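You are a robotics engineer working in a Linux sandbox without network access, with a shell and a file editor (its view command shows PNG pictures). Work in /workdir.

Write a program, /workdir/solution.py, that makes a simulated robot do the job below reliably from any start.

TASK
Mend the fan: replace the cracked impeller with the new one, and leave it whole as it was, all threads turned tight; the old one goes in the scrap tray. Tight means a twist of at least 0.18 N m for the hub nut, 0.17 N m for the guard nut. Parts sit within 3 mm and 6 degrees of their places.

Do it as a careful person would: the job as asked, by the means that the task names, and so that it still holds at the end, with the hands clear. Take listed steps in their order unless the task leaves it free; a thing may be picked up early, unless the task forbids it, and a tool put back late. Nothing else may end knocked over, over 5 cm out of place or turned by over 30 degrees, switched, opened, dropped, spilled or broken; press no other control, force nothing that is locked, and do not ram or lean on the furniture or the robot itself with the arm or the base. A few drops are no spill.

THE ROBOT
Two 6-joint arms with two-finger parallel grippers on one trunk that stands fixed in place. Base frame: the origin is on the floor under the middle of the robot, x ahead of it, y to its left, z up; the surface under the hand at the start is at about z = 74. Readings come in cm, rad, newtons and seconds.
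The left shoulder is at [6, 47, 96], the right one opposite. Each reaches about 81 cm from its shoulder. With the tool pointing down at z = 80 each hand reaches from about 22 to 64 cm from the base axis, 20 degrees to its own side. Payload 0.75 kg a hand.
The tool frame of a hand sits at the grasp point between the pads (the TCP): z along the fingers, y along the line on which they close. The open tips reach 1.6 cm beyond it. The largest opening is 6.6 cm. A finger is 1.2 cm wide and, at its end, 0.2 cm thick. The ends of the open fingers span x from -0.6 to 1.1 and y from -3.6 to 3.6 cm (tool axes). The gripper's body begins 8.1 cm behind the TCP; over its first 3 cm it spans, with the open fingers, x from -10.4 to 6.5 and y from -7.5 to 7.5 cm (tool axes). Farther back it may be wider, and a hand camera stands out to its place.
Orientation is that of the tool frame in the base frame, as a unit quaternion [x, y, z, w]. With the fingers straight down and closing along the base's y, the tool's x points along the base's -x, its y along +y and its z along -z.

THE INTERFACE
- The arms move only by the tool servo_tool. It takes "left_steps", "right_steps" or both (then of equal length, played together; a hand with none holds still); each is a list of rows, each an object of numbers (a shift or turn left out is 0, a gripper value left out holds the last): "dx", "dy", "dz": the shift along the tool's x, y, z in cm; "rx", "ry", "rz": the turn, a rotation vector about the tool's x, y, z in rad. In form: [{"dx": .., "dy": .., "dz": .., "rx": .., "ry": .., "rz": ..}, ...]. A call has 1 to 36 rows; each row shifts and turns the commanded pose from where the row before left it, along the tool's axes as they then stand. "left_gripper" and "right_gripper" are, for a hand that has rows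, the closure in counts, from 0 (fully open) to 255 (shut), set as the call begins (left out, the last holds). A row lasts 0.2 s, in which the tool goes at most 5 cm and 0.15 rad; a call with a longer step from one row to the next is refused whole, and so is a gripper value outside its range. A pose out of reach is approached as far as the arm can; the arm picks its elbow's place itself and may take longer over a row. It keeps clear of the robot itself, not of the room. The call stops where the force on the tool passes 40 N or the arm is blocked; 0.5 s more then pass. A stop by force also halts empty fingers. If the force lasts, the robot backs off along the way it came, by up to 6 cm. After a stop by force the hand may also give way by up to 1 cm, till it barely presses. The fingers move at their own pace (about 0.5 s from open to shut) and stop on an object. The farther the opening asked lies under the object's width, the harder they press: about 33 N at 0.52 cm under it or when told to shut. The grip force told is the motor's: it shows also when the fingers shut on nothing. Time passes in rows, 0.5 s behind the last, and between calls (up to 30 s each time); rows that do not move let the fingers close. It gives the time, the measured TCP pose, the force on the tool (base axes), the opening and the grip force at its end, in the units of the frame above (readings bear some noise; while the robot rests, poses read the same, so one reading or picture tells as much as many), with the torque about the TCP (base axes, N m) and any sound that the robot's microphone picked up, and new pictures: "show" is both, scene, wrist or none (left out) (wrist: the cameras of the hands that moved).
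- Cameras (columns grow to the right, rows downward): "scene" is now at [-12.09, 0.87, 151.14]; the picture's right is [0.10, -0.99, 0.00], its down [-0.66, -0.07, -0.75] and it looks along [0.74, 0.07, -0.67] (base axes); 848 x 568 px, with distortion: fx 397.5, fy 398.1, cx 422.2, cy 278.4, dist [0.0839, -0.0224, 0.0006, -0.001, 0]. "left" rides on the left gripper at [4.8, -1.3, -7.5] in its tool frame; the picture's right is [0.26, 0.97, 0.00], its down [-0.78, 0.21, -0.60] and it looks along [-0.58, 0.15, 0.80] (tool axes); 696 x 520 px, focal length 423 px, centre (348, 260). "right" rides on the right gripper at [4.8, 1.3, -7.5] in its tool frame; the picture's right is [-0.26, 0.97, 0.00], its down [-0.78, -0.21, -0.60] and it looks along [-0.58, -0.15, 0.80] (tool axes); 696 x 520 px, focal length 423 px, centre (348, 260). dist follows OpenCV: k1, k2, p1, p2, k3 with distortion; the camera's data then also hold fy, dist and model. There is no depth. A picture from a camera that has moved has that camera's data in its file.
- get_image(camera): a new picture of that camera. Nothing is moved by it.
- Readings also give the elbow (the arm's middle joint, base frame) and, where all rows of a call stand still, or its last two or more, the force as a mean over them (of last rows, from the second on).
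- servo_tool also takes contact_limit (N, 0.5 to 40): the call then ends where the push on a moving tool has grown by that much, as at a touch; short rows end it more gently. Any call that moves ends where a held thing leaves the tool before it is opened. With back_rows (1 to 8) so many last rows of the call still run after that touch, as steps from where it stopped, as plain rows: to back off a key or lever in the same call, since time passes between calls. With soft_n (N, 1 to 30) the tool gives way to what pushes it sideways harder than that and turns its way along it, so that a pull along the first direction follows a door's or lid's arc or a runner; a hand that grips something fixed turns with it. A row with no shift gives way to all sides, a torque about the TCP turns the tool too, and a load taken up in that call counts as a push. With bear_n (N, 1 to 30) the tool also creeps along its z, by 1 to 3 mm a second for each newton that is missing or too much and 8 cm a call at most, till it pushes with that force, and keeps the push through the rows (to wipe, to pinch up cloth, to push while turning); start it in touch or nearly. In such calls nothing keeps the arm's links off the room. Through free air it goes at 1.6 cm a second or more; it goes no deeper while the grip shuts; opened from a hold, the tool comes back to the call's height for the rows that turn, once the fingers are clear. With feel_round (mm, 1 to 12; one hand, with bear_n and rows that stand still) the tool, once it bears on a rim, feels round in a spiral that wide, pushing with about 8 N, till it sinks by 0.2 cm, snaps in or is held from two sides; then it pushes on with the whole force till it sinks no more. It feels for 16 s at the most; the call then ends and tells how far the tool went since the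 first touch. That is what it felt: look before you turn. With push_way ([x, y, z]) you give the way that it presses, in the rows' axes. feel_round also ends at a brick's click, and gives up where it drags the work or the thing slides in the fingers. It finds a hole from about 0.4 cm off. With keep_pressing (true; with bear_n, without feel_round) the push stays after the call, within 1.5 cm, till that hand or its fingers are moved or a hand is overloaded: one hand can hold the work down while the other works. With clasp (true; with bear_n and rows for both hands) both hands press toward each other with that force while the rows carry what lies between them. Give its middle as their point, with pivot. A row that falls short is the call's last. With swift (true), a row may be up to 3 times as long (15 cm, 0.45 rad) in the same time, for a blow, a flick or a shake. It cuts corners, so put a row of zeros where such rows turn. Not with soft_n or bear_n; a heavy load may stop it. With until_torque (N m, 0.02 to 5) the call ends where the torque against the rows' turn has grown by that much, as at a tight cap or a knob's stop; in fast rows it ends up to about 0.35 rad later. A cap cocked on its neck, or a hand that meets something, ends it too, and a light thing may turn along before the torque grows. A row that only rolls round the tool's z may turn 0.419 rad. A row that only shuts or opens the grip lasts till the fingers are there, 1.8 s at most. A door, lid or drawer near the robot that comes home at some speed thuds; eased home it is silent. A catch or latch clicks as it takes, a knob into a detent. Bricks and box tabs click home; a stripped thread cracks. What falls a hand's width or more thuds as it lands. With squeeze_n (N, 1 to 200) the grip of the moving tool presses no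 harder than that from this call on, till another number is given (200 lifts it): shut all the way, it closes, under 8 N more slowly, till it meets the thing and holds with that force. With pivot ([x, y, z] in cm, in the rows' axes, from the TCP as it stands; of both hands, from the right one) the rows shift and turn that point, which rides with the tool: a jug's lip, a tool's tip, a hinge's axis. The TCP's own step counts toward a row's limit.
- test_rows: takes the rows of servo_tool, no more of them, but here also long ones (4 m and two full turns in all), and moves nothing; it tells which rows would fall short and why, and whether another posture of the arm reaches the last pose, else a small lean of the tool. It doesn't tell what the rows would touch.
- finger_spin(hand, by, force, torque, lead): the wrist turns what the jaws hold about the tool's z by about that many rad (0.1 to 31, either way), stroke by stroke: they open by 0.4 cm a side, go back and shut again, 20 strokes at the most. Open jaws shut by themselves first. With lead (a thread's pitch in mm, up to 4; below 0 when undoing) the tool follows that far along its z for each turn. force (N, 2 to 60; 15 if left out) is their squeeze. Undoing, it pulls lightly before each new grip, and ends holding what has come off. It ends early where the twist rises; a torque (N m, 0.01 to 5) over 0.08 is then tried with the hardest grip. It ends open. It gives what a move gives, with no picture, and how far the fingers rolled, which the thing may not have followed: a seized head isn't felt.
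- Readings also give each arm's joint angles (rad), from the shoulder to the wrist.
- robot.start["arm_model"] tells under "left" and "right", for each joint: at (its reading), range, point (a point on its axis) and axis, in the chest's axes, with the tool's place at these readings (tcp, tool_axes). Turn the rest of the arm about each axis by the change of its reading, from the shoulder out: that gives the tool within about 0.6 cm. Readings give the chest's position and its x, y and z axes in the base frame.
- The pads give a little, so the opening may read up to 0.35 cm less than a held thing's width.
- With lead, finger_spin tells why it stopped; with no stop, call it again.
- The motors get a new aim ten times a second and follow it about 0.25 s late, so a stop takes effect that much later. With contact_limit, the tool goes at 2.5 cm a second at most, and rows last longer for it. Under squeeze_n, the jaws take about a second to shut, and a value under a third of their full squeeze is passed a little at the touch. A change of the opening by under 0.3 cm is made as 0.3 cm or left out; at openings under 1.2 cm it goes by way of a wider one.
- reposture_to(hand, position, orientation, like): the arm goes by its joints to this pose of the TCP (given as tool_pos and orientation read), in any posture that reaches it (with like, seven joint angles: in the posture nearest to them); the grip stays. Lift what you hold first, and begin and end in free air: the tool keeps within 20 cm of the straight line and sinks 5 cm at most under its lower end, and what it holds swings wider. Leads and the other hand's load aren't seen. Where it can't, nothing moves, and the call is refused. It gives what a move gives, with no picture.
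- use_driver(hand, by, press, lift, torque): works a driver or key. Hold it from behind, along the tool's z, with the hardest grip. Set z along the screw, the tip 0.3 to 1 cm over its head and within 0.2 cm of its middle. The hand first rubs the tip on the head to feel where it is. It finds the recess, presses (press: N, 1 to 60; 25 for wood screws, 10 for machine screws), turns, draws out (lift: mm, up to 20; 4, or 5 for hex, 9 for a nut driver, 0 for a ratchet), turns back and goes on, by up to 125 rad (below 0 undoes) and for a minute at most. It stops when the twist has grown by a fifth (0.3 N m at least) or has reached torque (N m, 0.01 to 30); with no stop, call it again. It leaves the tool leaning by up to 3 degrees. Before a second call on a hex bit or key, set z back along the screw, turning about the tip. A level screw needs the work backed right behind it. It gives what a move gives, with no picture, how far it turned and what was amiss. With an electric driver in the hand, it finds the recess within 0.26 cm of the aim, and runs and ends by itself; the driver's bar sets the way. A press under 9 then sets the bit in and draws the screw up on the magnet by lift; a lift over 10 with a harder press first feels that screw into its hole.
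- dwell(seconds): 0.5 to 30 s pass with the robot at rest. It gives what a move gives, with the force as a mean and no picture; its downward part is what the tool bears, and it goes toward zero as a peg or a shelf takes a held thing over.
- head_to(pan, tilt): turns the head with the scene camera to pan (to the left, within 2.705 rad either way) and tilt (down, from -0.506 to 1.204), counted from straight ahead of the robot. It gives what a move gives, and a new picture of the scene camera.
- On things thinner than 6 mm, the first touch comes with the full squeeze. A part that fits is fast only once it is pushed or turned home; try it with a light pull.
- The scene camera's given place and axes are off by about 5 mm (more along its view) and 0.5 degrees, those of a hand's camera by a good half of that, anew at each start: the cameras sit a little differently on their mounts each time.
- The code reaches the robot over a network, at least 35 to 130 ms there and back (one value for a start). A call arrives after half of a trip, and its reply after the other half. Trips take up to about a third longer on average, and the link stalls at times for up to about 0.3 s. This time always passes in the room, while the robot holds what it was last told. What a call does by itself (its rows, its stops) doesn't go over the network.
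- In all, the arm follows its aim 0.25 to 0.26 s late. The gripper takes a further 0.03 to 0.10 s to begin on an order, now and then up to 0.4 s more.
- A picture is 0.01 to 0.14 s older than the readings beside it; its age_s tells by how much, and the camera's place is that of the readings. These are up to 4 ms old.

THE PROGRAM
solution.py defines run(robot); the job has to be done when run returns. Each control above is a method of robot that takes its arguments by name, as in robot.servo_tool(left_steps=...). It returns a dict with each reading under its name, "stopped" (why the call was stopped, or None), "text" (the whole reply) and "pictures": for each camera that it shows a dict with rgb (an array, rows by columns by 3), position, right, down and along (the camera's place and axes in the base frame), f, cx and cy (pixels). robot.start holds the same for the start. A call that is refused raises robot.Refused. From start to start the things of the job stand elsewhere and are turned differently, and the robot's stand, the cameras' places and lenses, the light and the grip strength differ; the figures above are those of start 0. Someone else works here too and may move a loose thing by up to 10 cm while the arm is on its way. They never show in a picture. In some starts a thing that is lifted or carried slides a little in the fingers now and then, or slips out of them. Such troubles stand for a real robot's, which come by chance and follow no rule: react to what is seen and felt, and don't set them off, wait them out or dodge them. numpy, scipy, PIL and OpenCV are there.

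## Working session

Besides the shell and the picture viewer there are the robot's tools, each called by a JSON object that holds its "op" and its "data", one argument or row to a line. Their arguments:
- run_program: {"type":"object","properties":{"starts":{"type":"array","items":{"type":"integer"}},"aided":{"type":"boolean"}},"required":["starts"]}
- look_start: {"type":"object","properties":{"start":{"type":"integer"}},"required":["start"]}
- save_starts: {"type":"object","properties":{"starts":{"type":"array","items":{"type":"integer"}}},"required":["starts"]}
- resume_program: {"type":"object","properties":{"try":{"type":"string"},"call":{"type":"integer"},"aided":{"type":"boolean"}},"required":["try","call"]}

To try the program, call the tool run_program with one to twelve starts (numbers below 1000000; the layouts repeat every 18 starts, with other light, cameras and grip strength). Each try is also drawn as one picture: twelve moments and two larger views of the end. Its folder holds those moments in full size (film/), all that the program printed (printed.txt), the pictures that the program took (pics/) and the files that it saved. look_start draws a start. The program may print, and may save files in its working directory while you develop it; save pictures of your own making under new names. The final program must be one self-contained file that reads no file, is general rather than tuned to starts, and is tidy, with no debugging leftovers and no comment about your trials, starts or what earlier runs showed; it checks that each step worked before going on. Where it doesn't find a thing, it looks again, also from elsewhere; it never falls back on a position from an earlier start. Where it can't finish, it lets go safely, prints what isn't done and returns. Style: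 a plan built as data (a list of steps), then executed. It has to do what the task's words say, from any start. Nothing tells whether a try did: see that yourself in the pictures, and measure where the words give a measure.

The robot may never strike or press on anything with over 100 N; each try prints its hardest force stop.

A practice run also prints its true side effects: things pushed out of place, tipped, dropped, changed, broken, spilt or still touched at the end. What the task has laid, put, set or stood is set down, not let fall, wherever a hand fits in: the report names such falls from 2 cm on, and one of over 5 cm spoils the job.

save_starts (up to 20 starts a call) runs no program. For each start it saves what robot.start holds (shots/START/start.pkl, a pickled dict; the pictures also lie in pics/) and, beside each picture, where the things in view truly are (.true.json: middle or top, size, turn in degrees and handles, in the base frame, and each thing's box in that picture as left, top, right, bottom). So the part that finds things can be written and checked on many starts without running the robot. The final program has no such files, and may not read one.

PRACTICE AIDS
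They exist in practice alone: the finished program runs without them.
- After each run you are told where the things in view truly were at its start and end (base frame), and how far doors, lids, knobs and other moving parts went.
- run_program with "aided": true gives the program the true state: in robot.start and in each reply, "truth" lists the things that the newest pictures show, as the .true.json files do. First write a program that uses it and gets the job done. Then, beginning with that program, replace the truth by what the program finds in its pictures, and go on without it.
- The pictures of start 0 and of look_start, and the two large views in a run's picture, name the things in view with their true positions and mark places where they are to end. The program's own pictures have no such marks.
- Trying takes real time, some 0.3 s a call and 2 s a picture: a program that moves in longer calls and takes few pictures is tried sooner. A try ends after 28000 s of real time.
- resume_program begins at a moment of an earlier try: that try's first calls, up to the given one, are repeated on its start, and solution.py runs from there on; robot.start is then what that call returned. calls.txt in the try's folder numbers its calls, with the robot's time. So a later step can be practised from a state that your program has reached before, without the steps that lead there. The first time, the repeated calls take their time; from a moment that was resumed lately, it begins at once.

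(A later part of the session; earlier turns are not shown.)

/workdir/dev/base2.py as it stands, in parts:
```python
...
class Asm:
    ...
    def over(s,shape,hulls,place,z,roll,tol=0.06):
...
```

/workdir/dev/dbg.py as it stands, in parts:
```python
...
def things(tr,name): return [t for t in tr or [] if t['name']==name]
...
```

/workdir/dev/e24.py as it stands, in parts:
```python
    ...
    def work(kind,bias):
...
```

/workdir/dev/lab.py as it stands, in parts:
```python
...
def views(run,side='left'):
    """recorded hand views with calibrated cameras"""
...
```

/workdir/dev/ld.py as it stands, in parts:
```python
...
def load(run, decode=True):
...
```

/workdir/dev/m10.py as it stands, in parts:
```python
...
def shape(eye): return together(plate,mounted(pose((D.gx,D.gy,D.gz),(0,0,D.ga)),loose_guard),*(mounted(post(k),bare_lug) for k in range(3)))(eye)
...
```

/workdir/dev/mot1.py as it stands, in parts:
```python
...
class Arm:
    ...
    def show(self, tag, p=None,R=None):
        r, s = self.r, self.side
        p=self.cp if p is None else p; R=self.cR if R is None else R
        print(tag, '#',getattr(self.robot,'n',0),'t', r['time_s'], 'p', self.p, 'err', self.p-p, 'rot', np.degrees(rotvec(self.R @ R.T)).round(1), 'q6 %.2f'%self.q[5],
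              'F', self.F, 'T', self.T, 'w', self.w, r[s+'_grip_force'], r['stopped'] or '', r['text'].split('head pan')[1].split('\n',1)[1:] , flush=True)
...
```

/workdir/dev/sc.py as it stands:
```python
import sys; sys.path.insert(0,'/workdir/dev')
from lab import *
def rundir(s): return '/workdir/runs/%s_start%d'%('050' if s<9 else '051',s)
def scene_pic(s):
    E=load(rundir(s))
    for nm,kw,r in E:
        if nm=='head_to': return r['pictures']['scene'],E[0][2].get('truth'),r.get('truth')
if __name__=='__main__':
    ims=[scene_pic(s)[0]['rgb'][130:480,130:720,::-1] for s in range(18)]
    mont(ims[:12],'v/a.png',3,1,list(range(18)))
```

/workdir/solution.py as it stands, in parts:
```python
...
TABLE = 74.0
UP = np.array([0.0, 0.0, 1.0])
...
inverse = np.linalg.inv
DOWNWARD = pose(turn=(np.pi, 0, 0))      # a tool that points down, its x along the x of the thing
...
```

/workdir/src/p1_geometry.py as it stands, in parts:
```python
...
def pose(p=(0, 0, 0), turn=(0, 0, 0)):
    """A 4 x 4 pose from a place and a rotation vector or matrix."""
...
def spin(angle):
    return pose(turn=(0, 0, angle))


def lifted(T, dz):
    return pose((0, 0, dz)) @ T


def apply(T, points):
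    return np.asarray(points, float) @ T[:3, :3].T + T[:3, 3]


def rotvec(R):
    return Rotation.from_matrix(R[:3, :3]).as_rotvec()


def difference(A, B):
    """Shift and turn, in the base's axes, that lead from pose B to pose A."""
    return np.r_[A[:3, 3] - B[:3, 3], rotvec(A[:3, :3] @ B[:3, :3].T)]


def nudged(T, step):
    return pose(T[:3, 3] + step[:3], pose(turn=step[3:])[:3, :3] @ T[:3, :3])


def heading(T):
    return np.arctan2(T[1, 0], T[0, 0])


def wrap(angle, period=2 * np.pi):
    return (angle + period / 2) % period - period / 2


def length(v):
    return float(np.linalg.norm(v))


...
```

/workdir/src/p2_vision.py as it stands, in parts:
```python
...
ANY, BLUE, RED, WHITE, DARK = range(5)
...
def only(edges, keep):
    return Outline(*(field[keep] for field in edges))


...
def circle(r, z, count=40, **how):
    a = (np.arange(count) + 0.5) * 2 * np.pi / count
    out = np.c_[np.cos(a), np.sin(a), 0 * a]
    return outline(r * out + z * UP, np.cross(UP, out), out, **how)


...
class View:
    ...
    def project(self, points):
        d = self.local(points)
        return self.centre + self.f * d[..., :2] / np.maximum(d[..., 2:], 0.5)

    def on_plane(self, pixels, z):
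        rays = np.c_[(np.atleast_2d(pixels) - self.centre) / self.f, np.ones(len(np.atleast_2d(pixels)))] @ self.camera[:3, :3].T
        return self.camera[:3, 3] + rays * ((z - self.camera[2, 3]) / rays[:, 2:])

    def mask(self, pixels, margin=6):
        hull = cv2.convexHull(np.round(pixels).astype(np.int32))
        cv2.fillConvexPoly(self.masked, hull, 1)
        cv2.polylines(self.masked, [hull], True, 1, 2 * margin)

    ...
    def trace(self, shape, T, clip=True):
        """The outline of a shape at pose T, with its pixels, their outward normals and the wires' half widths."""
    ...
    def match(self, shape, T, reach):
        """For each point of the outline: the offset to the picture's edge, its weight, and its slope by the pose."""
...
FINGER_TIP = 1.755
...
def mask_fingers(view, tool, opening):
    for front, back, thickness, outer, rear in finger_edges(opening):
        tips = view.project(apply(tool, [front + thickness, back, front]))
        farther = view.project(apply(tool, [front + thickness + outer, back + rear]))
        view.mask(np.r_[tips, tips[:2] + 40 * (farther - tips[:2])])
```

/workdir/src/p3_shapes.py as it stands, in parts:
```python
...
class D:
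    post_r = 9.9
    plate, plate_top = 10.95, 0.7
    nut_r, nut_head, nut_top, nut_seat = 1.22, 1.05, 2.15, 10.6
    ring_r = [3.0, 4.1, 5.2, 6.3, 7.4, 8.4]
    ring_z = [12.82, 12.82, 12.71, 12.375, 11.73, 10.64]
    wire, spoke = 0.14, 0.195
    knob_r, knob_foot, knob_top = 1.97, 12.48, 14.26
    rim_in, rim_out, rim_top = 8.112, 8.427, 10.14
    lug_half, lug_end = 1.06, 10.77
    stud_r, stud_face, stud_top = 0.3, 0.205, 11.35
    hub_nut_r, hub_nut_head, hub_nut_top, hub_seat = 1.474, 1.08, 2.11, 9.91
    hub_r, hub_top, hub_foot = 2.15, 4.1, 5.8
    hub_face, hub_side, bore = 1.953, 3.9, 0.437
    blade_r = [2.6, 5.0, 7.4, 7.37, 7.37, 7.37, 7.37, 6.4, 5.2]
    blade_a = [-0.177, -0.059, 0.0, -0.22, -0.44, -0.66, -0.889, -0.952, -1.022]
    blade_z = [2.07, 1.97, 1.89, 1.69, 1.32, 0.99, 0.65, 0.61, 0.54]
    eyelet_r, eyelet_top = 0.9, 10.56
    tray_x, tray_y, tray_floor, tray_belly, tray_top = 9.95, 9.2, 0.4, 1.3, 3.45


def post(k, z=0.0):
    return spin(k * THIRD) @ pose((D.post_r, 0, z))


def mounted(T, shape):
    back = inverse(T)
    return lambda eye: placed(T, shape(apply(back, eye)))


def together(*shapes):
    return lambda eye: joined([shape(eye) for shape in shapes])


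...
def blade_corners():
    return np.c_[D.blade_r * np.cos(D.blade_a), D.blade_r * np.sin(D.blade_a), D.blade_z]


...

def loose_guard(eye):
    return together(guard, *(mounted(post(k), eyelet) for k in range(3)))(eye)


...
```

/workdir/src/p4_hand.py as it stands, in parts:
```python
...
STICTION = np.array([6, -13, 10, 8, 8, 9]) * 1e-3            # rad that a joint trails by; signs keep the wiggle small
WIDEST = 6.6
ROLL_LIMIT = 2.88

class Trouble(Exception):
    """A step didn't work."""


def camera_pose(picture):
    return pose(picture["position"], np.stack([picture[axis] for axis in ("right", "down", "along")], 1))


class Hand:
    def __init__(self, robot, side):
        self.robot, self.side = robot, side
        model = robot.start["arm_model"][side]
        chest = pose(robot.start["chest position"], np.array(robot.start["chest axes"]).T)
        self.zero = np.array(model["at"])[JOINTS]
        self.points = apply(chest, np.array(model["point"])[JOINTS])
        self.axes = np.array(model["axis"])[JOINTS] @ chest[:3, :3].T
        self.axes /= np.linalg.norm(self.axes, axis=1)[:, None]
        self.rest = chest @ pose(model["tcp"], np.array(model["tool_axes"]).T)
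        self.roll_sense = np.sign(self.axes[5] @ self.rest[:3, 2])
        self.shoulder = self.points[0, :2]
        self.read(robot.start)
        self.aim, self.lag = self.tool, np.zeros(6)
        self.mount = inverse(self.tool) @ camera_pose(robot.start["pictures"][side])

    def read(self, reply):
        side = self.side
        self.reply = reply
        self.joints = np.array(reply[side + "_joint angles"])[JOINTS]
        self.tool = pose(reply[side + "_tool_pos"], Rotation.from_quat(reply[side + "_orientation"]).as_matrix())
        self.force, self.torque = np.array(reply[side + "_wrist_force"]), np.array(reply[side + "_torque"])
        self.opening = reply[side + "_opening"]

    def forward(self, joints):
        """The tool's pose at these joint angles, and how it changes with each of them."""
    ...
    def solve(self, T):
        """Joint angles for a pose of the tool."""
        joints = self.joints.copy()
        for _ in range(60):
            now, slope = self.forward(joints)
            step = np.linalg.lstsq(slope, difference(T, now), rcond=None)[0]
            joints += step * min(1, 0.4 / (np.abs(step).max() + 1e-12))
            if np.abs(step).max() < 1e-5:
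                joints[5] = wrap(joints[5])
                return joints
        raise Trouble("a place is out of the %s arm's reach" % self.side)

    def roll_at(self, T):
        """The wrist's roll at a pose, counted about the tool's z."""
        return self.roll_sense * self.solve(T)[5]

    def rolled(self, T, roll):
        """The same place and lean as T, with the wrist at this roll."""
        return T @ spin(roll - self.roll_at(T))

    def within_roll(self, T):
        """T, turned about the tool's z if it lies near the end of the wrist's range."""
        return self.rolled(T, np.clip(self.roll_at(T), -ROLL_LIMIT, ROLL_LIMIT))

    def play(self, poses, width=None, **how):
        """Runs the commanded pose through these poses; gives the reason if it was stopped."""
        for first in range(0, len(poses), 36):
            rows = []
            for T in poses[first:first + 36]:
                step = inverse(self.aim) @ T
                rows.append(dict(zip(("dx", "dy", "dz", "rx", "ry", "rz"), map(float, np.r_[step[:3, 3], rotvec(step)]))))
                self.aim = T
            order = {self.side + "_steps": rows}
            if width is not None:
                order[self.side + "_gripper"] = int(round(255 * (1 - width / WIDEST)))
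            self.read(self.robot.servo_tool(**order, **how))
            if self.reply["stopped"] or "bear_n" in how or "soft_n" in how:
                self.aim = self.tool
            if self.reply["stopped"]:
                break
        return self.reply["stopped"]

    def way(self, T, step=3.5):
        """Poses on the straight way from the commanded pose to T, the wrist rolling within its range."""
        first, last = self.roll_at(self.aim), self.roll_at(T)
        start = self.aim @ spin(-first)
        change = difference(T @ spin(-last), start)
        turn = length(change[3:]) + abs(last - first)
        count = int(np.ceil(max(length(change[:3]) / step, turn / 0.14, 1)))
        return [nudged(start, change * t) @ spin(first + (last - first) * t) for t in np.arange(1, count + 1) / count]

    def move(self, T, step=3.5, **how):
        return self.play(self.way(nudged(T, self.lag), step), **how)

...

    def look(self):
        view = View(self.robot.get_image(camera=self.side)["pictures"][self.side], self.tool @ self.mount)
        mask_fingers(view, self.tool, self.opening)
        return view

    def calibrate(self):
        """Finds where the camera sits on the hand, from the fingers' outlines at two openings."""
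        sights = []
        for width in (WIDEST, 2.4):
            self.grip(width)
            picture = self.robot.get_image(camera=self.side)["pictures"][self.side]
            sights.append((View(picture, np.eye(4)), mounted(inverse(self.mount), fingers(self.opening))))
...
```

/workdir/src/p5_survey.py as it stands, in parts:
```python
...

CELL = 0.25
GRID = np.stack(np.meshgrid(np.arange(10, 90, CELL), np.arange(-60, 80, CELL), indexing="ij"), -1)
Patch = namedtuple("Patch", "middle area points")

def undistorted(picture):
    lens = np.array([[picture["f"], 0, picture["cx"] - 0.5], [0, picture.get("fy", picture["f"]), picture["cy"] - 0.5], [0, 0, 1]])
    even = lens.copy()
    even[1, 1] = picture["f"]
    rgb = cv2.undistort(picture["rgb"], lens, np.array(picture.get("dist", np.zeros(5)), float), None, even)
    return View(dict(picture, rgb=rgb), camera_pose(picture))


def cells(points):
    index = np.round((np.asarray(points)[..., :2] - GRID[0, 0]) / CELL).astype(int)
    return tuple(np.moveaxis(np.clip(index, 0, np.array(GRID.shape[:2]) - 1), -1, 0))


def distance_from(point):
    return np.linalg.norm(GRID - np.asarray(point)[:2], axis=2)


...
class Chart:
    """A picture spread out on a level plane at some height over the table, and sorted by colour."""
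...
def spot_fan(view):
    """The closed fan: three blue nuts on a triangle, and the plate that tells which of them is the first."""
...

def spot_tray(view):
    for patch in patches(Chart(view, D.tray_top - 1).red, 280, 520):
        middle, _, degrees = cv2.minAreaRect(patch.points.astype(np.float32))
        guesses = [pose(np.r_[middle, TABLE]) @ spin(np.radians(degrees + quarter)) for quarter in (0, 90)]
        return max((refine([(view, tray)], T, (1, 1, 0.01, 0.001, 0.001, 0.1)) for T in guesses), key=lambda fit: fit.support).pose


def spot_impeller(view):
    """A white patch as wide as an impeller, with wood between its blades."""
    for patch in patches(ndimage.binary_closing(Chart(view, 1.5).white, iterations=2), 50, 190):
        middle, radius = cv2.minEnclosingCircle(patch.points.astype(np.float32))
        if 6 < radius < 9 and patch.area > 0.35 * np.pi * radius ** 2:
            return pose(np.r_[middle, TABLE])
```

```bash
cd /workdir && cat runs/039_start10/printed.txt | head -24 | cut -c1-170; echo; head -16 runs/037_start10/printed.txt | cut -c1-170; echo; head -8 runs/038_start10/printed.txt | cut -c1-170; cat runs/030_start28/printed.txt | cut -c1-400
```

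```text
reg 0.94 189 [ 0.12  0.06 -0.03] [-0.3 -0.1  0. ]
reg 0.94 182 [ 0.01 -0.02 -0.  ] [ 0.  -0.1  0. ]
guard 0.8906090909902408 [33.22 52.02 63.55]
held 0.7472976153539617 [ 0.03 -0.09 -0.04] [ 0.  -0.1 -0. ]
   inhand 0.69 [-0.  0.  0.] [0.  0.1 0. ]
masked 0.84 55 [0.01 0.01 0.02] [-0.   0.  -0.1]
hover [ 0.1  -0.06  1.75] [-0.11 -0.04  1.64] [0.02 0.13 1.7 ]
low [ 0.03 -0.15  0.07] [-0.15  0.06 -0.  ] [0.12 0.12 0.02] [-0.6  1.8  3.4]
   inhand 0.64 [ 0. -0.  0.] [-0.   0.5  0. ]
end [ 0.   -0.15 -0.02] [-0.14  0.08  0.04] [0.13 0.09 0.06]
   truth [('frame', [46.2, 24.9, 79.7], -79.0, 0), ('guard', [47.3, 25.0, 86.3], -78.0, 0)]
   inhand 0.39 [-0.05  0.01  0.08] [ 0.5 -0.8 -0.2]
masked 0.83 55 [ 0.    0.03 -0.01] [-0.   0.  -0.2]
hover [ 0.02 -0.1   1.67] [-0.05 -0.04  1.61] [ 0.03 -0.02  1.73]
low [ 0.05 -0.14 -0.03] [-0.15  0.03 -0.13] [0.1  0.12 0.02] [-0.1  0.5  3.6]
   inhand 0.64 [ 0.05 -0.01 -0.08] [-0.3  0.4  0.2]
end [-0.02 -0.17 -0.01] [-0.11  0.05  0.03] [0.13 0.02 0.09]
   truth [('frame', [46.2, 24.9, 79.7], -78.0, 0), ('guard', [47.3, 25.0, 86.3], -79.0, 0)]
   inhand 0.37 [-0.06  0.01  0.09] [ 0.3 -1.  -0.3]
masked 0.87 49 [-0.01  0.03  0.01] [ 0.   0.  -0.6]
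hover [-0.04 -0.04  1.66] [-0.04  0.09  1.62] [0.08 0.03 1.71]
low [-0.07 -0.09  0.14] [-0.07  0.15  0.05] [0.14 0.02 0.18] [1.  0.9 2.8]
   inhand 0.68 [ 0.05 -0.   -0.09] [-0.2 -1.3  0.3]
end [-0.05 -0.14  0.46] [-0.08  0.06  0.06] [ 0.12 -0.01  0.13]

[[ 0.92  0.35  0.19 67.27]
 [ 0.34 -0.94  0.07 50.48]
 [ 0.2   0.   -0.98 78.72]
 [ 0.    0.    0.    1.  ]] 2.794389272211685
0.9494147465006413 [67.48 50.82 74.21]
0.9576687818601824 [ 0.09 -0.14 -0.09] [-0.1  0.  -0.2]
0.9280880247194412 [ 0.04 -0.05 -0.06] [-0.  -0.   0.1]
held 0.9038646911556069 [ 0.   -0.07 -0.  ] [-0.1 -0.   0. ] 4.29
over 0.68 27 [ 0.02  0.1  -0.32] [ 0.3  0.2 -0.2]
over 0.93 26 [-0.07 -0.14  0.09] [0.5 0.1 0.2]
over 0.94 31 [ 0.04 -0.03 -0.  ] [ 0.2  0.1 -0.1]
over 0.90 31 [0.02 0.03 0.06] [ 0.  -0.1 -0.1]
[-0.13 -0.04 11.83] [ 0.   0.3 29.9] [ 0.2 -0.7  1.4]
[-0.14 -0.08 11.57] [-0.   0.2 29.9] [0.5 0.4 0.9]
[-0.13 -0.07 11.4 ] [ 0.   0.3 29.9] [ 0.2 -0.5 -0.3]
[-0.11 -0.11 11.17] [ 0.   0.3 29.9] [ 0.6 -1.3  1. ]

found 0.9749999999878125 [58.15 37.03 73.98]
held 0.964285714268495 [-0.03 -0.1   2.95] [-0.02 -0.01  2.98] 2.82
0.83 220 [-0.04  0.18  0.14] [-0.3 -0.8 -0.1]
0.85 191 [-0.02 -0.07 -0.  ] [-0.  -0.2  0.1]
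0.86 152 [ 0.02 -0.06  0.02] [-0.   0.  -0.2]
tool x [ 0.72 -0.7  -0.02]
top [ 0.24 -0.02  0.13] 4.2
  tap [0. 0.] [-0.04  0.01] -0.22 1.4 -0.40 4.4 
loosened 1 0 -68.0
loosened 0 0 -64.0
variant 1
  [10.  8. -0.]  [  7.   4. -10.]  [ 8. -1.  5.]  [  6.  -0. -14.]  [ 6. -5.  6.]  [  5.  -1. -13.]  [ 4. -7.  7.]  [ -2. -13.   4.]moved [-1.86 -0.89  0.11]
TURN 2 3:18 6:14 9:24 11:41 14:48 17:52 20:48 23:34 26:41 29:44 31:53 34:48 -> 14.0
  [9. 6. 0.]  [  6.   4. -12.]  [ 6. -4.  8.]  [  6.  -1. -14.]  [ 6. -6.  8.]  [  6.  -0. -14.]  [ 4. -7.  8.]  [ -1. -13.   7.]moved [-1.96 -0.78  0.05]
TURN 2 11:24 13:36 16:44 19:30 23:10 25:9 28:7 31:9 34:7 37:2 40:8 43:4 -> 39.0
```

```bash
cd /workdir && cp -r src src_old && python3 - <<'EOF'
p='src/p3_shapes.py'
s=open(p).read()
old=s[s.index("def loose_guard(eye):"):]
new='''GUARD_SEAT = pose((0, 0, D.rim_top))
loose_guard = mounted(inverse(GUARD_SEAT), together(guard, *(mounted(post(k), eyelet) for k in range(3))))


def knurl(view, T):
    """By how much a guard nut at pose T has to be turned for its ridges to meet those in the picture; None if they don't show."""
    def far_rim(eye):
        rim = circle(D.nut_r, D.nut_top - 0.05, 180, kind=BLUE)
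        return only(rim, rim.outward @ eye < -0.15 * length(eye[:2]))

    offset, clear, _, _ = view.match(far_rim, T, 5)
    if clear.sum() < 25:
        return None
    out = view.trace(far_rim, T)[0].outward @ T[:3, :3]
    around = np.arctan2(out[:, 1], out[:, 0])
    waves = np.array([wave(n * around) for n in (D.ridges, 1, 2) for wave in (np.cos, np.sin)] + [np.ones(len(out))]).T
    weight = clear
    for _ in range(3):
        parts = np.linalg.lstsq(waves * weight[:, None], offset * weight, rcond=None)[0]
        weight = clear / (1 + ((offset - waves @ parts) / 0.8) ** 2)
    return np.arctan2(parts[1], parts[0]) / D.ridges if length(parts[:2]) > 0.3 else None


# Groups of points whose convex hulls cover a part, to mask it out of a picture while it is held.

def rings(r, *heights):
    return np.concatenate([circle(r, z, 16).points for z in heights])


def guard_hulls():
    hulls = [rings(D.knob_r, D.knob_foot, D.knob_top)] + [apply(post(k), rings(D.eyelet_r, D.rim_top, D.eyelet_top)) for k in range(3)]
    bends = np.c_[[D.knob_r] + D.ring_r, np.zeros(7), D.ring_z[:1] + D.ring_z]
    wires = [circle(r, z, 30).points[np.arange(-1, 30)] for r, z in zip(D.ring_r, D.ring_z)]
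    for wire in wires + [apply(spin(k * np.pi / 3), bends) for k in range(6)]:
        hulls += list(np.stack([wire[1:], wire[:-1]], 1))
    return [hull - D.rim_top * UP for hull in hulls]


NUT_HULLS = [np.r_[rings(D.nut_r, D.nut_head, D.nut_top), rings(D.nut_neck, 0)]]
HUB_NUT_HULLS = [np.r_[rings(D.hub_nut_r, D.hub_nut_head, D.hub_nut_top), rings(D.hub_nut_neck, 0)]]
IMPELLER_HULLS = [rings(D.hub_r, 0, D.hub_top)] + [apply(spin(k * 2 * np.pi / 5), np.r_[blade_corners(), [[1.6, -1.5, 0.3], [2.1, -0.3, 2.1]]])
                                                   for k in range(5)]
FAN_HULLS = [rings(D.plate * 1.45, 0)[2::4], np.r_[rings(9.2, 0, 12), rings(3, D.knob_top)]] + [apply(post(k), rings(1.4, 0, 13)) for k in range(3)]
'''
s=s.replace(old,new)
s=s.replace("    nut_r, nut_head, nut_top, nut_seat = 1.22, 1.05, 2.15, 10.6\n","    nut_r, nut_neck, nut_head, nut_top, nut_seat, ridges = 1.22, 0.8, 1.05, 2.15, 10.6, 18\n")
s=s.replace("hub_nut_r, hub_nut_head, hub_nut_top, hub_seat = 1.474, 1.08, 2.11, 9.91","hub_nut_r, hub_nut_neck, hub_nut_head, hub_nut_top, hub_seat = 1.474, 1.1, 1.08, 2.11, 9.91")
s=s.replace("    hub_r, hub_top, hub_foot = 2.15, 4.1, 5.8\n","    hub_r, hub_top, hub_foot, shaft_top = 2.15, 4.1, 5.8, 10.88\n")
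s=s.replace("FAN_HULLS = [rings(D.plate * 1.45, 0)[2::4], ","PLATE_CORNERS = D.plate * np.array([[1, 1, 0], [-1, 1, 0], [-1, -1, 0], [1, -1, 0]])\nFAN_HULLS = [PLATE_CORNERS, ")
open(p,'w').write(s)

p='src/p4_hand.py'
s=open(p).read()
s=s.replace('''class Trouble(Exception):
    """A step didn't work."""
''','''class Trouble(Exception):
    """A step didn't work."""


class OutOfReach(Trouble):
    pass
''')
s=s.replace('''        self.aim, self.lag = self.tool, np.zeros(6)
''','''        self.aim, self.lag = self.tool, np.zeros(6)
        self.load, self.held = None, None                    # the loose part in the fingers, and its pose in the tool's frame
''')
s=s.replace('''raise Trouble("a place is out of the %s arm's reach" % self.side)
''','''raise OutOfReach("a place is out of the %s arm's reach" % self.side)

    def outward(self, T):
        way = np.r_[T[:2, 3] - self.shoulder, 0]
        return way / length(way)

    def reaches(self, T, spare=1.0):
        try:
            self.solve(pose(spare * self.outward(T)) @ T)
        except OutOfReach:
            return False
        return True

    def within_reach(self, T):
        """T, drawn towards the shoulder as far as it has to be."""
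        for _ in range(30):
            if self.reaches(T):
                break
            T = pose(-self.outward(T)) @ T
        return T
''')
s=s.replace('''    def within_roll(self, T):
        """T, turned about the tool's z if it lies near the end of the wrist's range."""
        return self.rolled(T, np.clip(self.roll_at(T), -ROLL_LIMIT, ROLL_LIMIT))
''','''    def over(self, T, tips, roll=None, lean=0.0):
        """The tool on the z axis of pose T with its tips at some height: upright, or leaning outward with the camera on top."""
        tool = T @ pose((0, 0, tips))
        if lean:
            out = self.outward(T)
            tool = tool @ spin(np.arctan2(out[1], out[0]) + 0.3 - heading(T))
        tool = tool @ DOWNWARD @ pose(turn=(0, lean, 0)) @ pose((0, 0, -FINGER_TIP))
        return tool if lean or roll is None else tool @ spin(roll - self.roll_at(self.within_reach(tool)))

    def lean_for(self, T, tips):
        """The least lean with which the tips get to this height over T."""
        for lean in np.arange(0, 0.66, 0.05):
            if self.reaches(self.over(T, tips, lean=lean), 1.5):
                return lean
        raise OutOfReach("a part lies out of the %s arm's reach" % self.side)

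    def handiest(self, poses):
        return min(poses, key=lambda T: abs(self.roll_at(self.within_reach(T))))
''')
old=s[s.index("    def play(self"):s.index("    def way(self")]
new='''    def play(self, poses, width=None):
        """Runs the commanded pose through these poses, and sees to it that the arm isn't stopped and keeps its load."""
        for first in range(0, len(poses), 36):
            rows, aim = [], self.aim
            for T in poses[first:first + 36]:
                step, aim = inverse(aim) @ T, T
                rows.append(dict(zip(("dx", "dy", "dz", "rx", "ry", "rz"), map(float, np.r_[step[:3, 3], rotvec(step)]))))
            order = {self.side + "_steps": rows}
            if width is not None:
                order[self.side + "_gripper"] = int(round(255 * (1 - width / WIDEST)))
            reply = self.robot.servo_tool(**order)
            self.read(reply)
            self.aim = self.tool if reply["stopped"] else aim
            if self.load and self.opening < 0.5:
                part, self.load = self.load, None
                part.pose, part.astray = self.tool @ self.held, True
                raise Trouble("the %s slipped out of the fingers" % part.name)
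            if reply["stopped"]:
                raise Trouble("the %s arm was stopped: %s" % (self.side, reply["stopped"]))

'''
s=s.replace(old,new)
old=s[s.index("    def move(self"):s.index("    def look(self")]
new='''    def move(self, T, width=None):
        self.play(self.way(nudged(T, self.lag)), width)

    def shift(self, by, step=3.5):
        self.play(self.way(pose(by) @ self.aim, step))

    def travel(self, T, height, width=None):
        """Goes to T by way of a safe height."""
        here, goal = nudged(self.aim, -self.lag), self.within_reach(T)
        stations = [self.within_reach(lifted(P, height - P[2, 3])) for P in (here, goal) if P[2, 3] < height - 0.5]
        poses = []
        for station in stations + [goal]:
            poses += self.way(nudged(station, self.lag), first=poses[-1] if poses else None)
        self.play(poses, width)

    def grip(self, width):
        self.play([self.aim], width)

    def roll(self, to, rise=0.0, width=None):
        """Rolls the wrist; with a width, the fingers go there first."""
        angle = to - self.roll_at(self.aim)
        count = int(np.ceil(abs(angle) / 0.41 + 1e-6))
        self.play([self.aim @ pose((0, 0, -rise * t), (0, 0, angle * t)) for t in np.arange(width is None, count + 1) / count], width)

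    def settle(self, T, within=0.1, tries=2):
        """Brings the read pose to T: a dying wiggle frees the joints from their friction, and what is left is corrected."""
        slope = self.forward(self.solve(T))[1]
        for _ in range(tries):
            goal = nudged(T, self.lag)
            self.play(self.way(goal) + [nudged(goal, slope @ STICTION * 1.5 * (1 - 0.08 * i) * (-1) ** i) for i in range(10)] + [goal])
            miss = difference(T, self.tool)
            self.lag = self.lag + miss
            if length(miss[:3]) < within and length(miss[3:]) < 0.012:
                break

    def run_up(self, T):
        """A step back from T, from which each joint comes in the way that it goes on turning when the tool sinks."""
        slope = self.forward(self.solve(T))[1]
        sinking = np.linalg.solve(slope, np.r_[-UP, 0, 0, 0])
        return -2.6 * slope @ (np.where(np.abs(sinking) > 0.001, np.sign(sinking), 1) * np.abs(STICTION))

    def poise(self, T, within=0.08, tries=3):
        """Brings the read pose to T so that the tool can sink from there without swerving."""
        back = self.run_up(T)
        for _ in range(tries):
            goal = nudged(T, self.lag)
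            self.play(self.way(nudged(goal, back)) + [nudged(goal, back * t) for t in (1, 0.75, 0.5, 0.25, 0)])
            miss = difference(T, self.tool)
            self.lag = self.lag + miss * (1 if length(miss[:3]) > 0.25 else 0.5)
            if length(miss[:2]) < within and abs(miss[2]) < 0.25:
                break

    def tap(self, T):
        """Lifts off and comes down gently on T, and a little farther; gives where the tool got to from T."""
        back, goal = self.run_up(T), nudged(T, self.lag)
        self.play([lifted(self.aim, z) for z in (1, 2, 2)] + [nudged(lifted(goal, 0.4), back * t) for t in (1, 1, 0.7, 0.4, 0.15, 0)]
                  + [lifted(goal, z) for z in np.linspace(0.22, -0.25, 5)])
        miss = difference(T, self.tool)
        self.lag = self.lag + 0.5 * miss * [1, 1, 0, 0, 0, 1]
        return -miss[:3]

    def lower(self, depth, step, force, down=-UP):
        """Sinks step by step until the tool bears on something; tells whether it does."""
        free = self.force[2]
        for _ in range(int(round(depth / step))):
            self.shift(step * down)
            if self.force[2] - free > force:
                return True
            free = min(free, (free + self.force[2]) / 2 + 0.5)
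        return False

    def pull(self, height, step, force, up=UP):
        """Rises step by step; if that takes force, it goes back and tells that the thing in the fingers is fast."""
        start = self.aim
        for _ in range(int(round(height / step))):
            self.shift(step * up, 0.4)
            if self.force[2] < -force:
                self.play(self.way(start, 0.4))
                return True
        return False

'''
s=s.replace(old,new)
s=s.replace('''    def way(self, T, step=3.5):
        """Poses on the straight way from the commanded pose to T, the wrist rolling within its range."""
        first, last = self.roll_at(self.aim), self.roll_at(T)
        start = self.aim @ spin(-first)
        change = difference(T @ spin(-last), start)
        turn = length(change[3:]) + abs(last - first)
        count = int(np.ceil(max(length(change[:3]) / step, turn / 0.14, 1)))
        return [nudged(start, change * t) @ spin(first + (last - first) * t) for t in np.arange(1, count + 1) / count]
''','''    def way(self, T, step=3.5, first=None):
        """Poses on the straight way from the commanded pose to T, the wrist rolling within its range."""
        first = self.aim if first is None else first
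        rolls = [self.roll_at(self.within_reach(P)) for P in (first, T)]
        start = first @ spin(-rolls[0])
        change = difference(T @ spin(-rolls[1]), start)
        turn = length(change[3:]) + abs(rolls[1] - rolls[0])
        count = int(np.ceil(max(length(change[:3]) / step, turn / 0.14, 1)))
        return [nudged(start, change * t) @ spin(np.interp(t, (0, 1), rolls)) for t in np.arange(1, count + 1) / count]
''')
s=s.replace('''        mask_fingers(view, self.tool, self.opening)
        return view
''','''        mask_fingers(view, self.tool, self.opening)
        return view

    def look_past_load(self):
        view = self.look()
        for hull in self.load.hulls if self.load else ():
            view.mask(view.project(apply(self.tool @ self.held, hull)))
        return view
''')
open(p,'w').write(s)
EOF
cat > dev/t3.py <<'EOF'
import sys; sys.path.insert(0,'/workdir/dev')
from lab import *
class R: start=pickle.load(open('/workdir/shots/10/start.pkl','rb'))
for side in ('left','right'):
    h=Hand(R,side)
    for z in (77,84,89,94,102):
        o=[]
        for lean in (0,.1,.2,.3,.4,.5,.6):
            r=50
            while h.reaches(h.over(pose(np.r_[h.shoulder+r*np.array([.6,.8*(1 if side=='right' else -1)]),z]),-FINGER_TIP,lean=lean),0): r+=0.5
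            T=h.over(pose(np.r_[h.shoulder+(r-2)*np.array([.6,.8*(1 if side=='right' else -1)]),z]),-FINGER_TIP,lean=lean)
            o.append('%.1f (%.2f %.2f %.2f)'%(r,h.solve(T)[2],h.solve(T)[4],h.roll_at(T)))
        print(side,z,*o)
T=pose((45,20,90))@DOWNWARD;h=Hand(R,'left')
t=time.time();[h.solve(T) for i in range(10)];print((time.time()-t)/10)
T=pose((75,20,90))@DOWNWARD
t=time.time();[h.reaches(T) for i in range(10)];print((time.time()-t)/10)
EOF
python3 dev/t3.py
```

```text
left 77 61.0 (0.66 1.35 2.21) 63.0 (0.67 1.25 2.82) 65.0 (0.67 1.15 2.80) 67.0 (0.67 1.05 2.77) 69.0 (0.66 0.95 2.73) 70.5 (0.71 0.82 2.67) 72.5 (0.66 0.74 2.61)
left 84 60.5 (0.65 1.48 2.21) 62.5 (0.66 1.37 2.83) 64.5 (0.68 1.27 2.81) 66.5 (0.68 1.16 2.78) 68.5 (0.69 1.06 2.75) 70.5 (0.68 0.95 2.71) 72.5 (0.65 0.86 2.66)
left 89 59.5 (0.66 1.56 2.21) 61.5 (0.68 1.45 2.83) 63.5 (0.69 1.34 2.81) 66.0 (0.64 1.27 2.79) 68.0 (0.65 1.16 2.77) 70.0 (0.65 1.05 2.73) 72.0 (0.64 0.95 2.69)
left 94 58.0 (0.68 1.63 2.22) 60.0 (0.70 1.53 2.83) 62.5 (0.65 1.45 2.82) 64.5 (0.67 1.34 2.80) 66.5 (0.69 1.23 2.78) 69.0 (0.64 1.14 2.75) 71.0 (0.64 1.03 2.72)
left 102 55.0 (0.65 1.79 2.22) 57.0 (0.67 1.69 2.84) 59.5 (0.63 1.61 2.83) 61.5 (0.66 1.49 2.81) 64.0 (0.63 1.40 2.80) 66.0 (0.67 1.27 2.77) 68.5 (0.63 1.18 2.75)
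right 77 61.0 (0.66 1.35 -2.21) 63.0 (0.67 1.25 2.82) 65.0 (0.67 1.15 2.80) 67.0 (0.67 1.05 2.77) 69.0 (0.66 0.95 2.73) 70.5 (0.70 0.82 2.67) 72.5 (0.66 0.74 2.61)
right 84 60.5 (0.65 1.48 -2.21) 62.5 (0.66 1.37 2.83) 64.5 (0.67 1.27 2.81) 66.5 (0.68 1.16 2.78) 68.5 (0.68 1.06 2.75) 70.5 (0.68 0.95 2.71) 72.5 (0.65 0.86 2.66)
right 89 59.5 (0.67 1.56 -2.21) 61.5 (0.68 1.45 2.83) 63.5 (0.69 1.34 2.81) 66.0 (0.64 1.27 2.79) 68.0 (0.65 1.16 2.76) 70.0 (0.65 1.05 2.73) 72.0 (0.64 0.95 2.69)
right 94 58.0 (0.68 1.63 -2.21) 60.0 (0.70 1.53 2.83) 62.5 (0.65 1.45 2.82) 64.5 (0.67 1.34 2.80) 66.5 (0.69 1.23 2.77) 69.0 (0.63 1.14 2.75) 71.0 (0.64 1.03 2.71)
right 102 55.0 (0.65 1.79 -2.22) 57.0 (0.67 1.69 2.83) 59.5 (0.63 1.61 2.83) 61.5 (0.66 1.49 2.81) 64.0 (0.63 1.40 2.80) 66.0 (0.67 1.27 2.77) 68.5 (0.63 1.18 2.75)
0.0023743391036987306
0.01348414421081543
```

```bash
cd /workdir && ls src && python3 - <<'EOF'
p='src/p5_survey.py'
s=open(p).read()
old=s[s.index("def spot_tray(view):"):s.index("def spot_impeller")]
new='''def spot_tray(view):
    """The red rectangle, also where much of it is hidden."""
    chart = Chart(view, D.tray_top - 0.5)
    evidence = chart.red.astype(np.float32) - chart.wood
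    around = np.stack(np.meshgrid(*[np.arange(-16, 16.1, CELL)] * 2, indexing="ij"), -1)
    found = []
    for turn in np.radians(np.arange(0, 180, 4)):
        beyond = (np.abs(around @ spin(turn)[:2, :2]) - (D.tray_x, D.tray_y)).max(2)
        score = cv2.filter2D(evidence, -1, np.float32(np.where(beyond < 0, 1, -1) * (beyond < 2)), borderType=cv2.BORDER_CONSTANT)
        best = np.unravel_index(score.argmax(), score.shape)
        found.append((score[best], turn, GRID[best], (chart.red & (distance_from(GRID[best]) < 13)).sum() * CELL ** 2))
    _, turn, middle, area = max(found, key=lambda f: f[0])
    return pose(np.r_[middle, TABLE]) @ spin(turn) if area > 25 else None


'''
s=s.replace(old,new)
s+='''

def covered(points):
    """The cells within the convex hull of some points."""
    mask = np.zeros(GRID.shape[:2], np.uint8)
    cv2.fillConvexPoly(mask, cv2.convexHull(np.int32(np.column_stack(cells(points)[::-1]))), 1)
    return mask > 0


def clearance(free):
    """How far each cell is from the nearest thing; below zero inside of things."""
    return CELL * (ndimage.distance_transform_edt(free) - ndimage.distance_transform_edt(~free))


def free_table(view, fan):
    """The bare table as it would be without the fan; what the fan hides is taken to be like what lies next to it."""
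    hidden = np.any([covered(view.on_plane(view.project(apply(fan, hull)), TABLE)) for hull in FAN_HULLS], 0)
    nearest = ndimage.distance_transform_edt(ndimage.binary_dilation(hidden, iterations=5), return_distances=False, return_indices=True)
    return ndimage.binary_closing(Chart(view).wood, iterations=2)[tuple(nearest)] | covered(apply(fan, PLATE_CORNERS))


def working_shift(free, fan, shoulders, slide=None):
    """The shift that brings all nuts within the left arm's reach and keeps the plate clear of things.

    With a slide, the fan gets room for that; without, its middle comes as near to the right arm as it can.
    """
    near = GRID[..., 0] < 27.5                                # the plate may overhang the table's near edge
    room = clearance(np.where(near, free[cells((27.5, 0))[0]] & (GRID[..., 0] > ROBOT_FRONT), free))
    rim = apply(fan, np.concatenate([np.linspace(a, b, 12) for a, b in zip(PLATE_CORNERS, np.roll(PLATE_CORNERS, 1, 0))]))[:, :2]
    shifts = np.stack(np.meshgrid(*[np.arange(-25, 25.1, 0.5)] * 2), -1).reshape(-1, 2)
    stations = [shifts / 2, shifts] + ([] if slide is None else [shifts + slide[:2]])
    clear = np.min([room[cells(rim + station[:, None])].min(1) for station in stations], 0)
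    left = np.max([np.linalg.norm((fan @ post(k))[:2, 3] + shifts - shoulders[0], axis=1) for k in range(3)], 0)
    right = np.linalg.norm(fan[:2, 3] + shifts - shoulders[1], axis=1) if slide is None else 0

    def excess(x):
        return np.maximum(x, 0)

    cost = (np.linalg.norm(shifts, axis=1) + 20 * excess(left - 55) + 10 * excess(1.5 - clear)
            + 10 * excess(ROBOT_FRONT + 14 - fan[0, 3] - shifts[:, 0]) + 2 * excess(right - 62) + 5 * excess(right - 67))
    return np.r_[shifts[cost.argmin()], 0]
'''
s=s.replace("CELL = 0.25\n","CELL = 0.25\nROBOT_FRONT = 18.0\n")
open(p,'w').write(s)
EOF
cat > dev/s6.py <<'EOF'
import sys; sys.path.insert(0,'/workdir/dev')
from sc import *
S=pickle.load(open('/tmp/scenes.pkl','rb'))
for s in range(18):
    v=undistorted(S[s][0]);t=[x for x in S[s][1] if x['name']=='scrap tray'][0];t0=time.time();T=spot_tray(v);t1=time.time()
    F=spot_fan(v);fr=free_table(v,F);sh=working_shift(fr,F,np.array([[6,47],[6,-47.]]))
    o=[]
    for h in [v for v in views(rundir(s),'right') if v.tag=='tray'] if s%3==0 else []:
        Q=spot_tray(h);o.append('%s %.0f'%(Q[:2,3]-t['centre'][:2],wrap(np.degrees(heading(Q))-t['yaw'],180)))
    print(s,T[:2,3]-t['centre'][:2],'%.0f'%wrap(np.degrees(heading(T))-t['yaw'],180),'%.1fs'%(t1-t0),sh,*o)
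EOF
python3 dev/s6.py
```

```text
p1_geometry.py
p2_vision.py
p3_shapes.py
p4_hand.py
p5_survey.py
0 [0.2  0.75] 2 0.6s [-12.5  -3.    0. ] [0.95 0.5 ] 6 [0.95 0.5 ] 6 [ 0.45 -0.25] 2
1 [ 1.25 -1.3 ] 1 0.5s [ -9.5 -13.    0. ]
2 [-1.4 -0.4] -2 0.5s [-8.5  3.   0. ]
3 [0.25 0.6 ] 1 0.5s [-6.  -3.5  0. ] [ 0.5  -0.65] 1 [ 0.75 -0.4 ] 1 [-0.25 -0.15] 1
4 [ 0.55 -0.65] -1 0.5s [-9.   2.5  0. ]
5 [-1.   0.6] 1 0.6s [-11.   -1.5   0. ]
6 [1.1 0.6] -1 0.6s [-13.    2.5   0. ] [-0.4   0.85] -1 [0.1  0.35] -1 [-0.15  0.1 ] -1
7 [-0.5   0.35] 1 0.5s [-7.5  0.5  0. ]
8 [-0.3  0.5] -1 0.5s [-8. -5.  0.]
9 [ 1.15 -0.15] 1 0.5s [-5.5 -2.   0. ] [ 1.15 -0.65] 1 [ 0.9  -0.15] 1 [0.15 0.1 ] 1
10 [ 0.6 -0.3] 0 0.6s [-11.  -15.5   0. ]
11 [ 0.15 -0.3 ] 1 0.5s [-4.5  7.   0. ]
12 [0.25 0.35] -1 0.6s [-3.5 -1.5  0. ] [-0.5  0.1] 3 [-0.25 -0.15] -1 [ 0.   -0.65] -1
13 [ 0.1 -0.4] 1 0.6s [-9. -4.  0.]
14 [ 1.45 -1.05] 0 0.5s [-8. -1.  0.]
15 [0.35 0.5 ] 2 0.5s [-3.5  5.   0. ] [ 1.1  -0.25] 2 [1.1 0. ] 2 [0.1  0.25] 2
16 [-0.1   0.45] -2 0.5s [-4.  2.  0.]
17 [1.05 0.25] 2 0.5s [-13.  -1.   0.]
```

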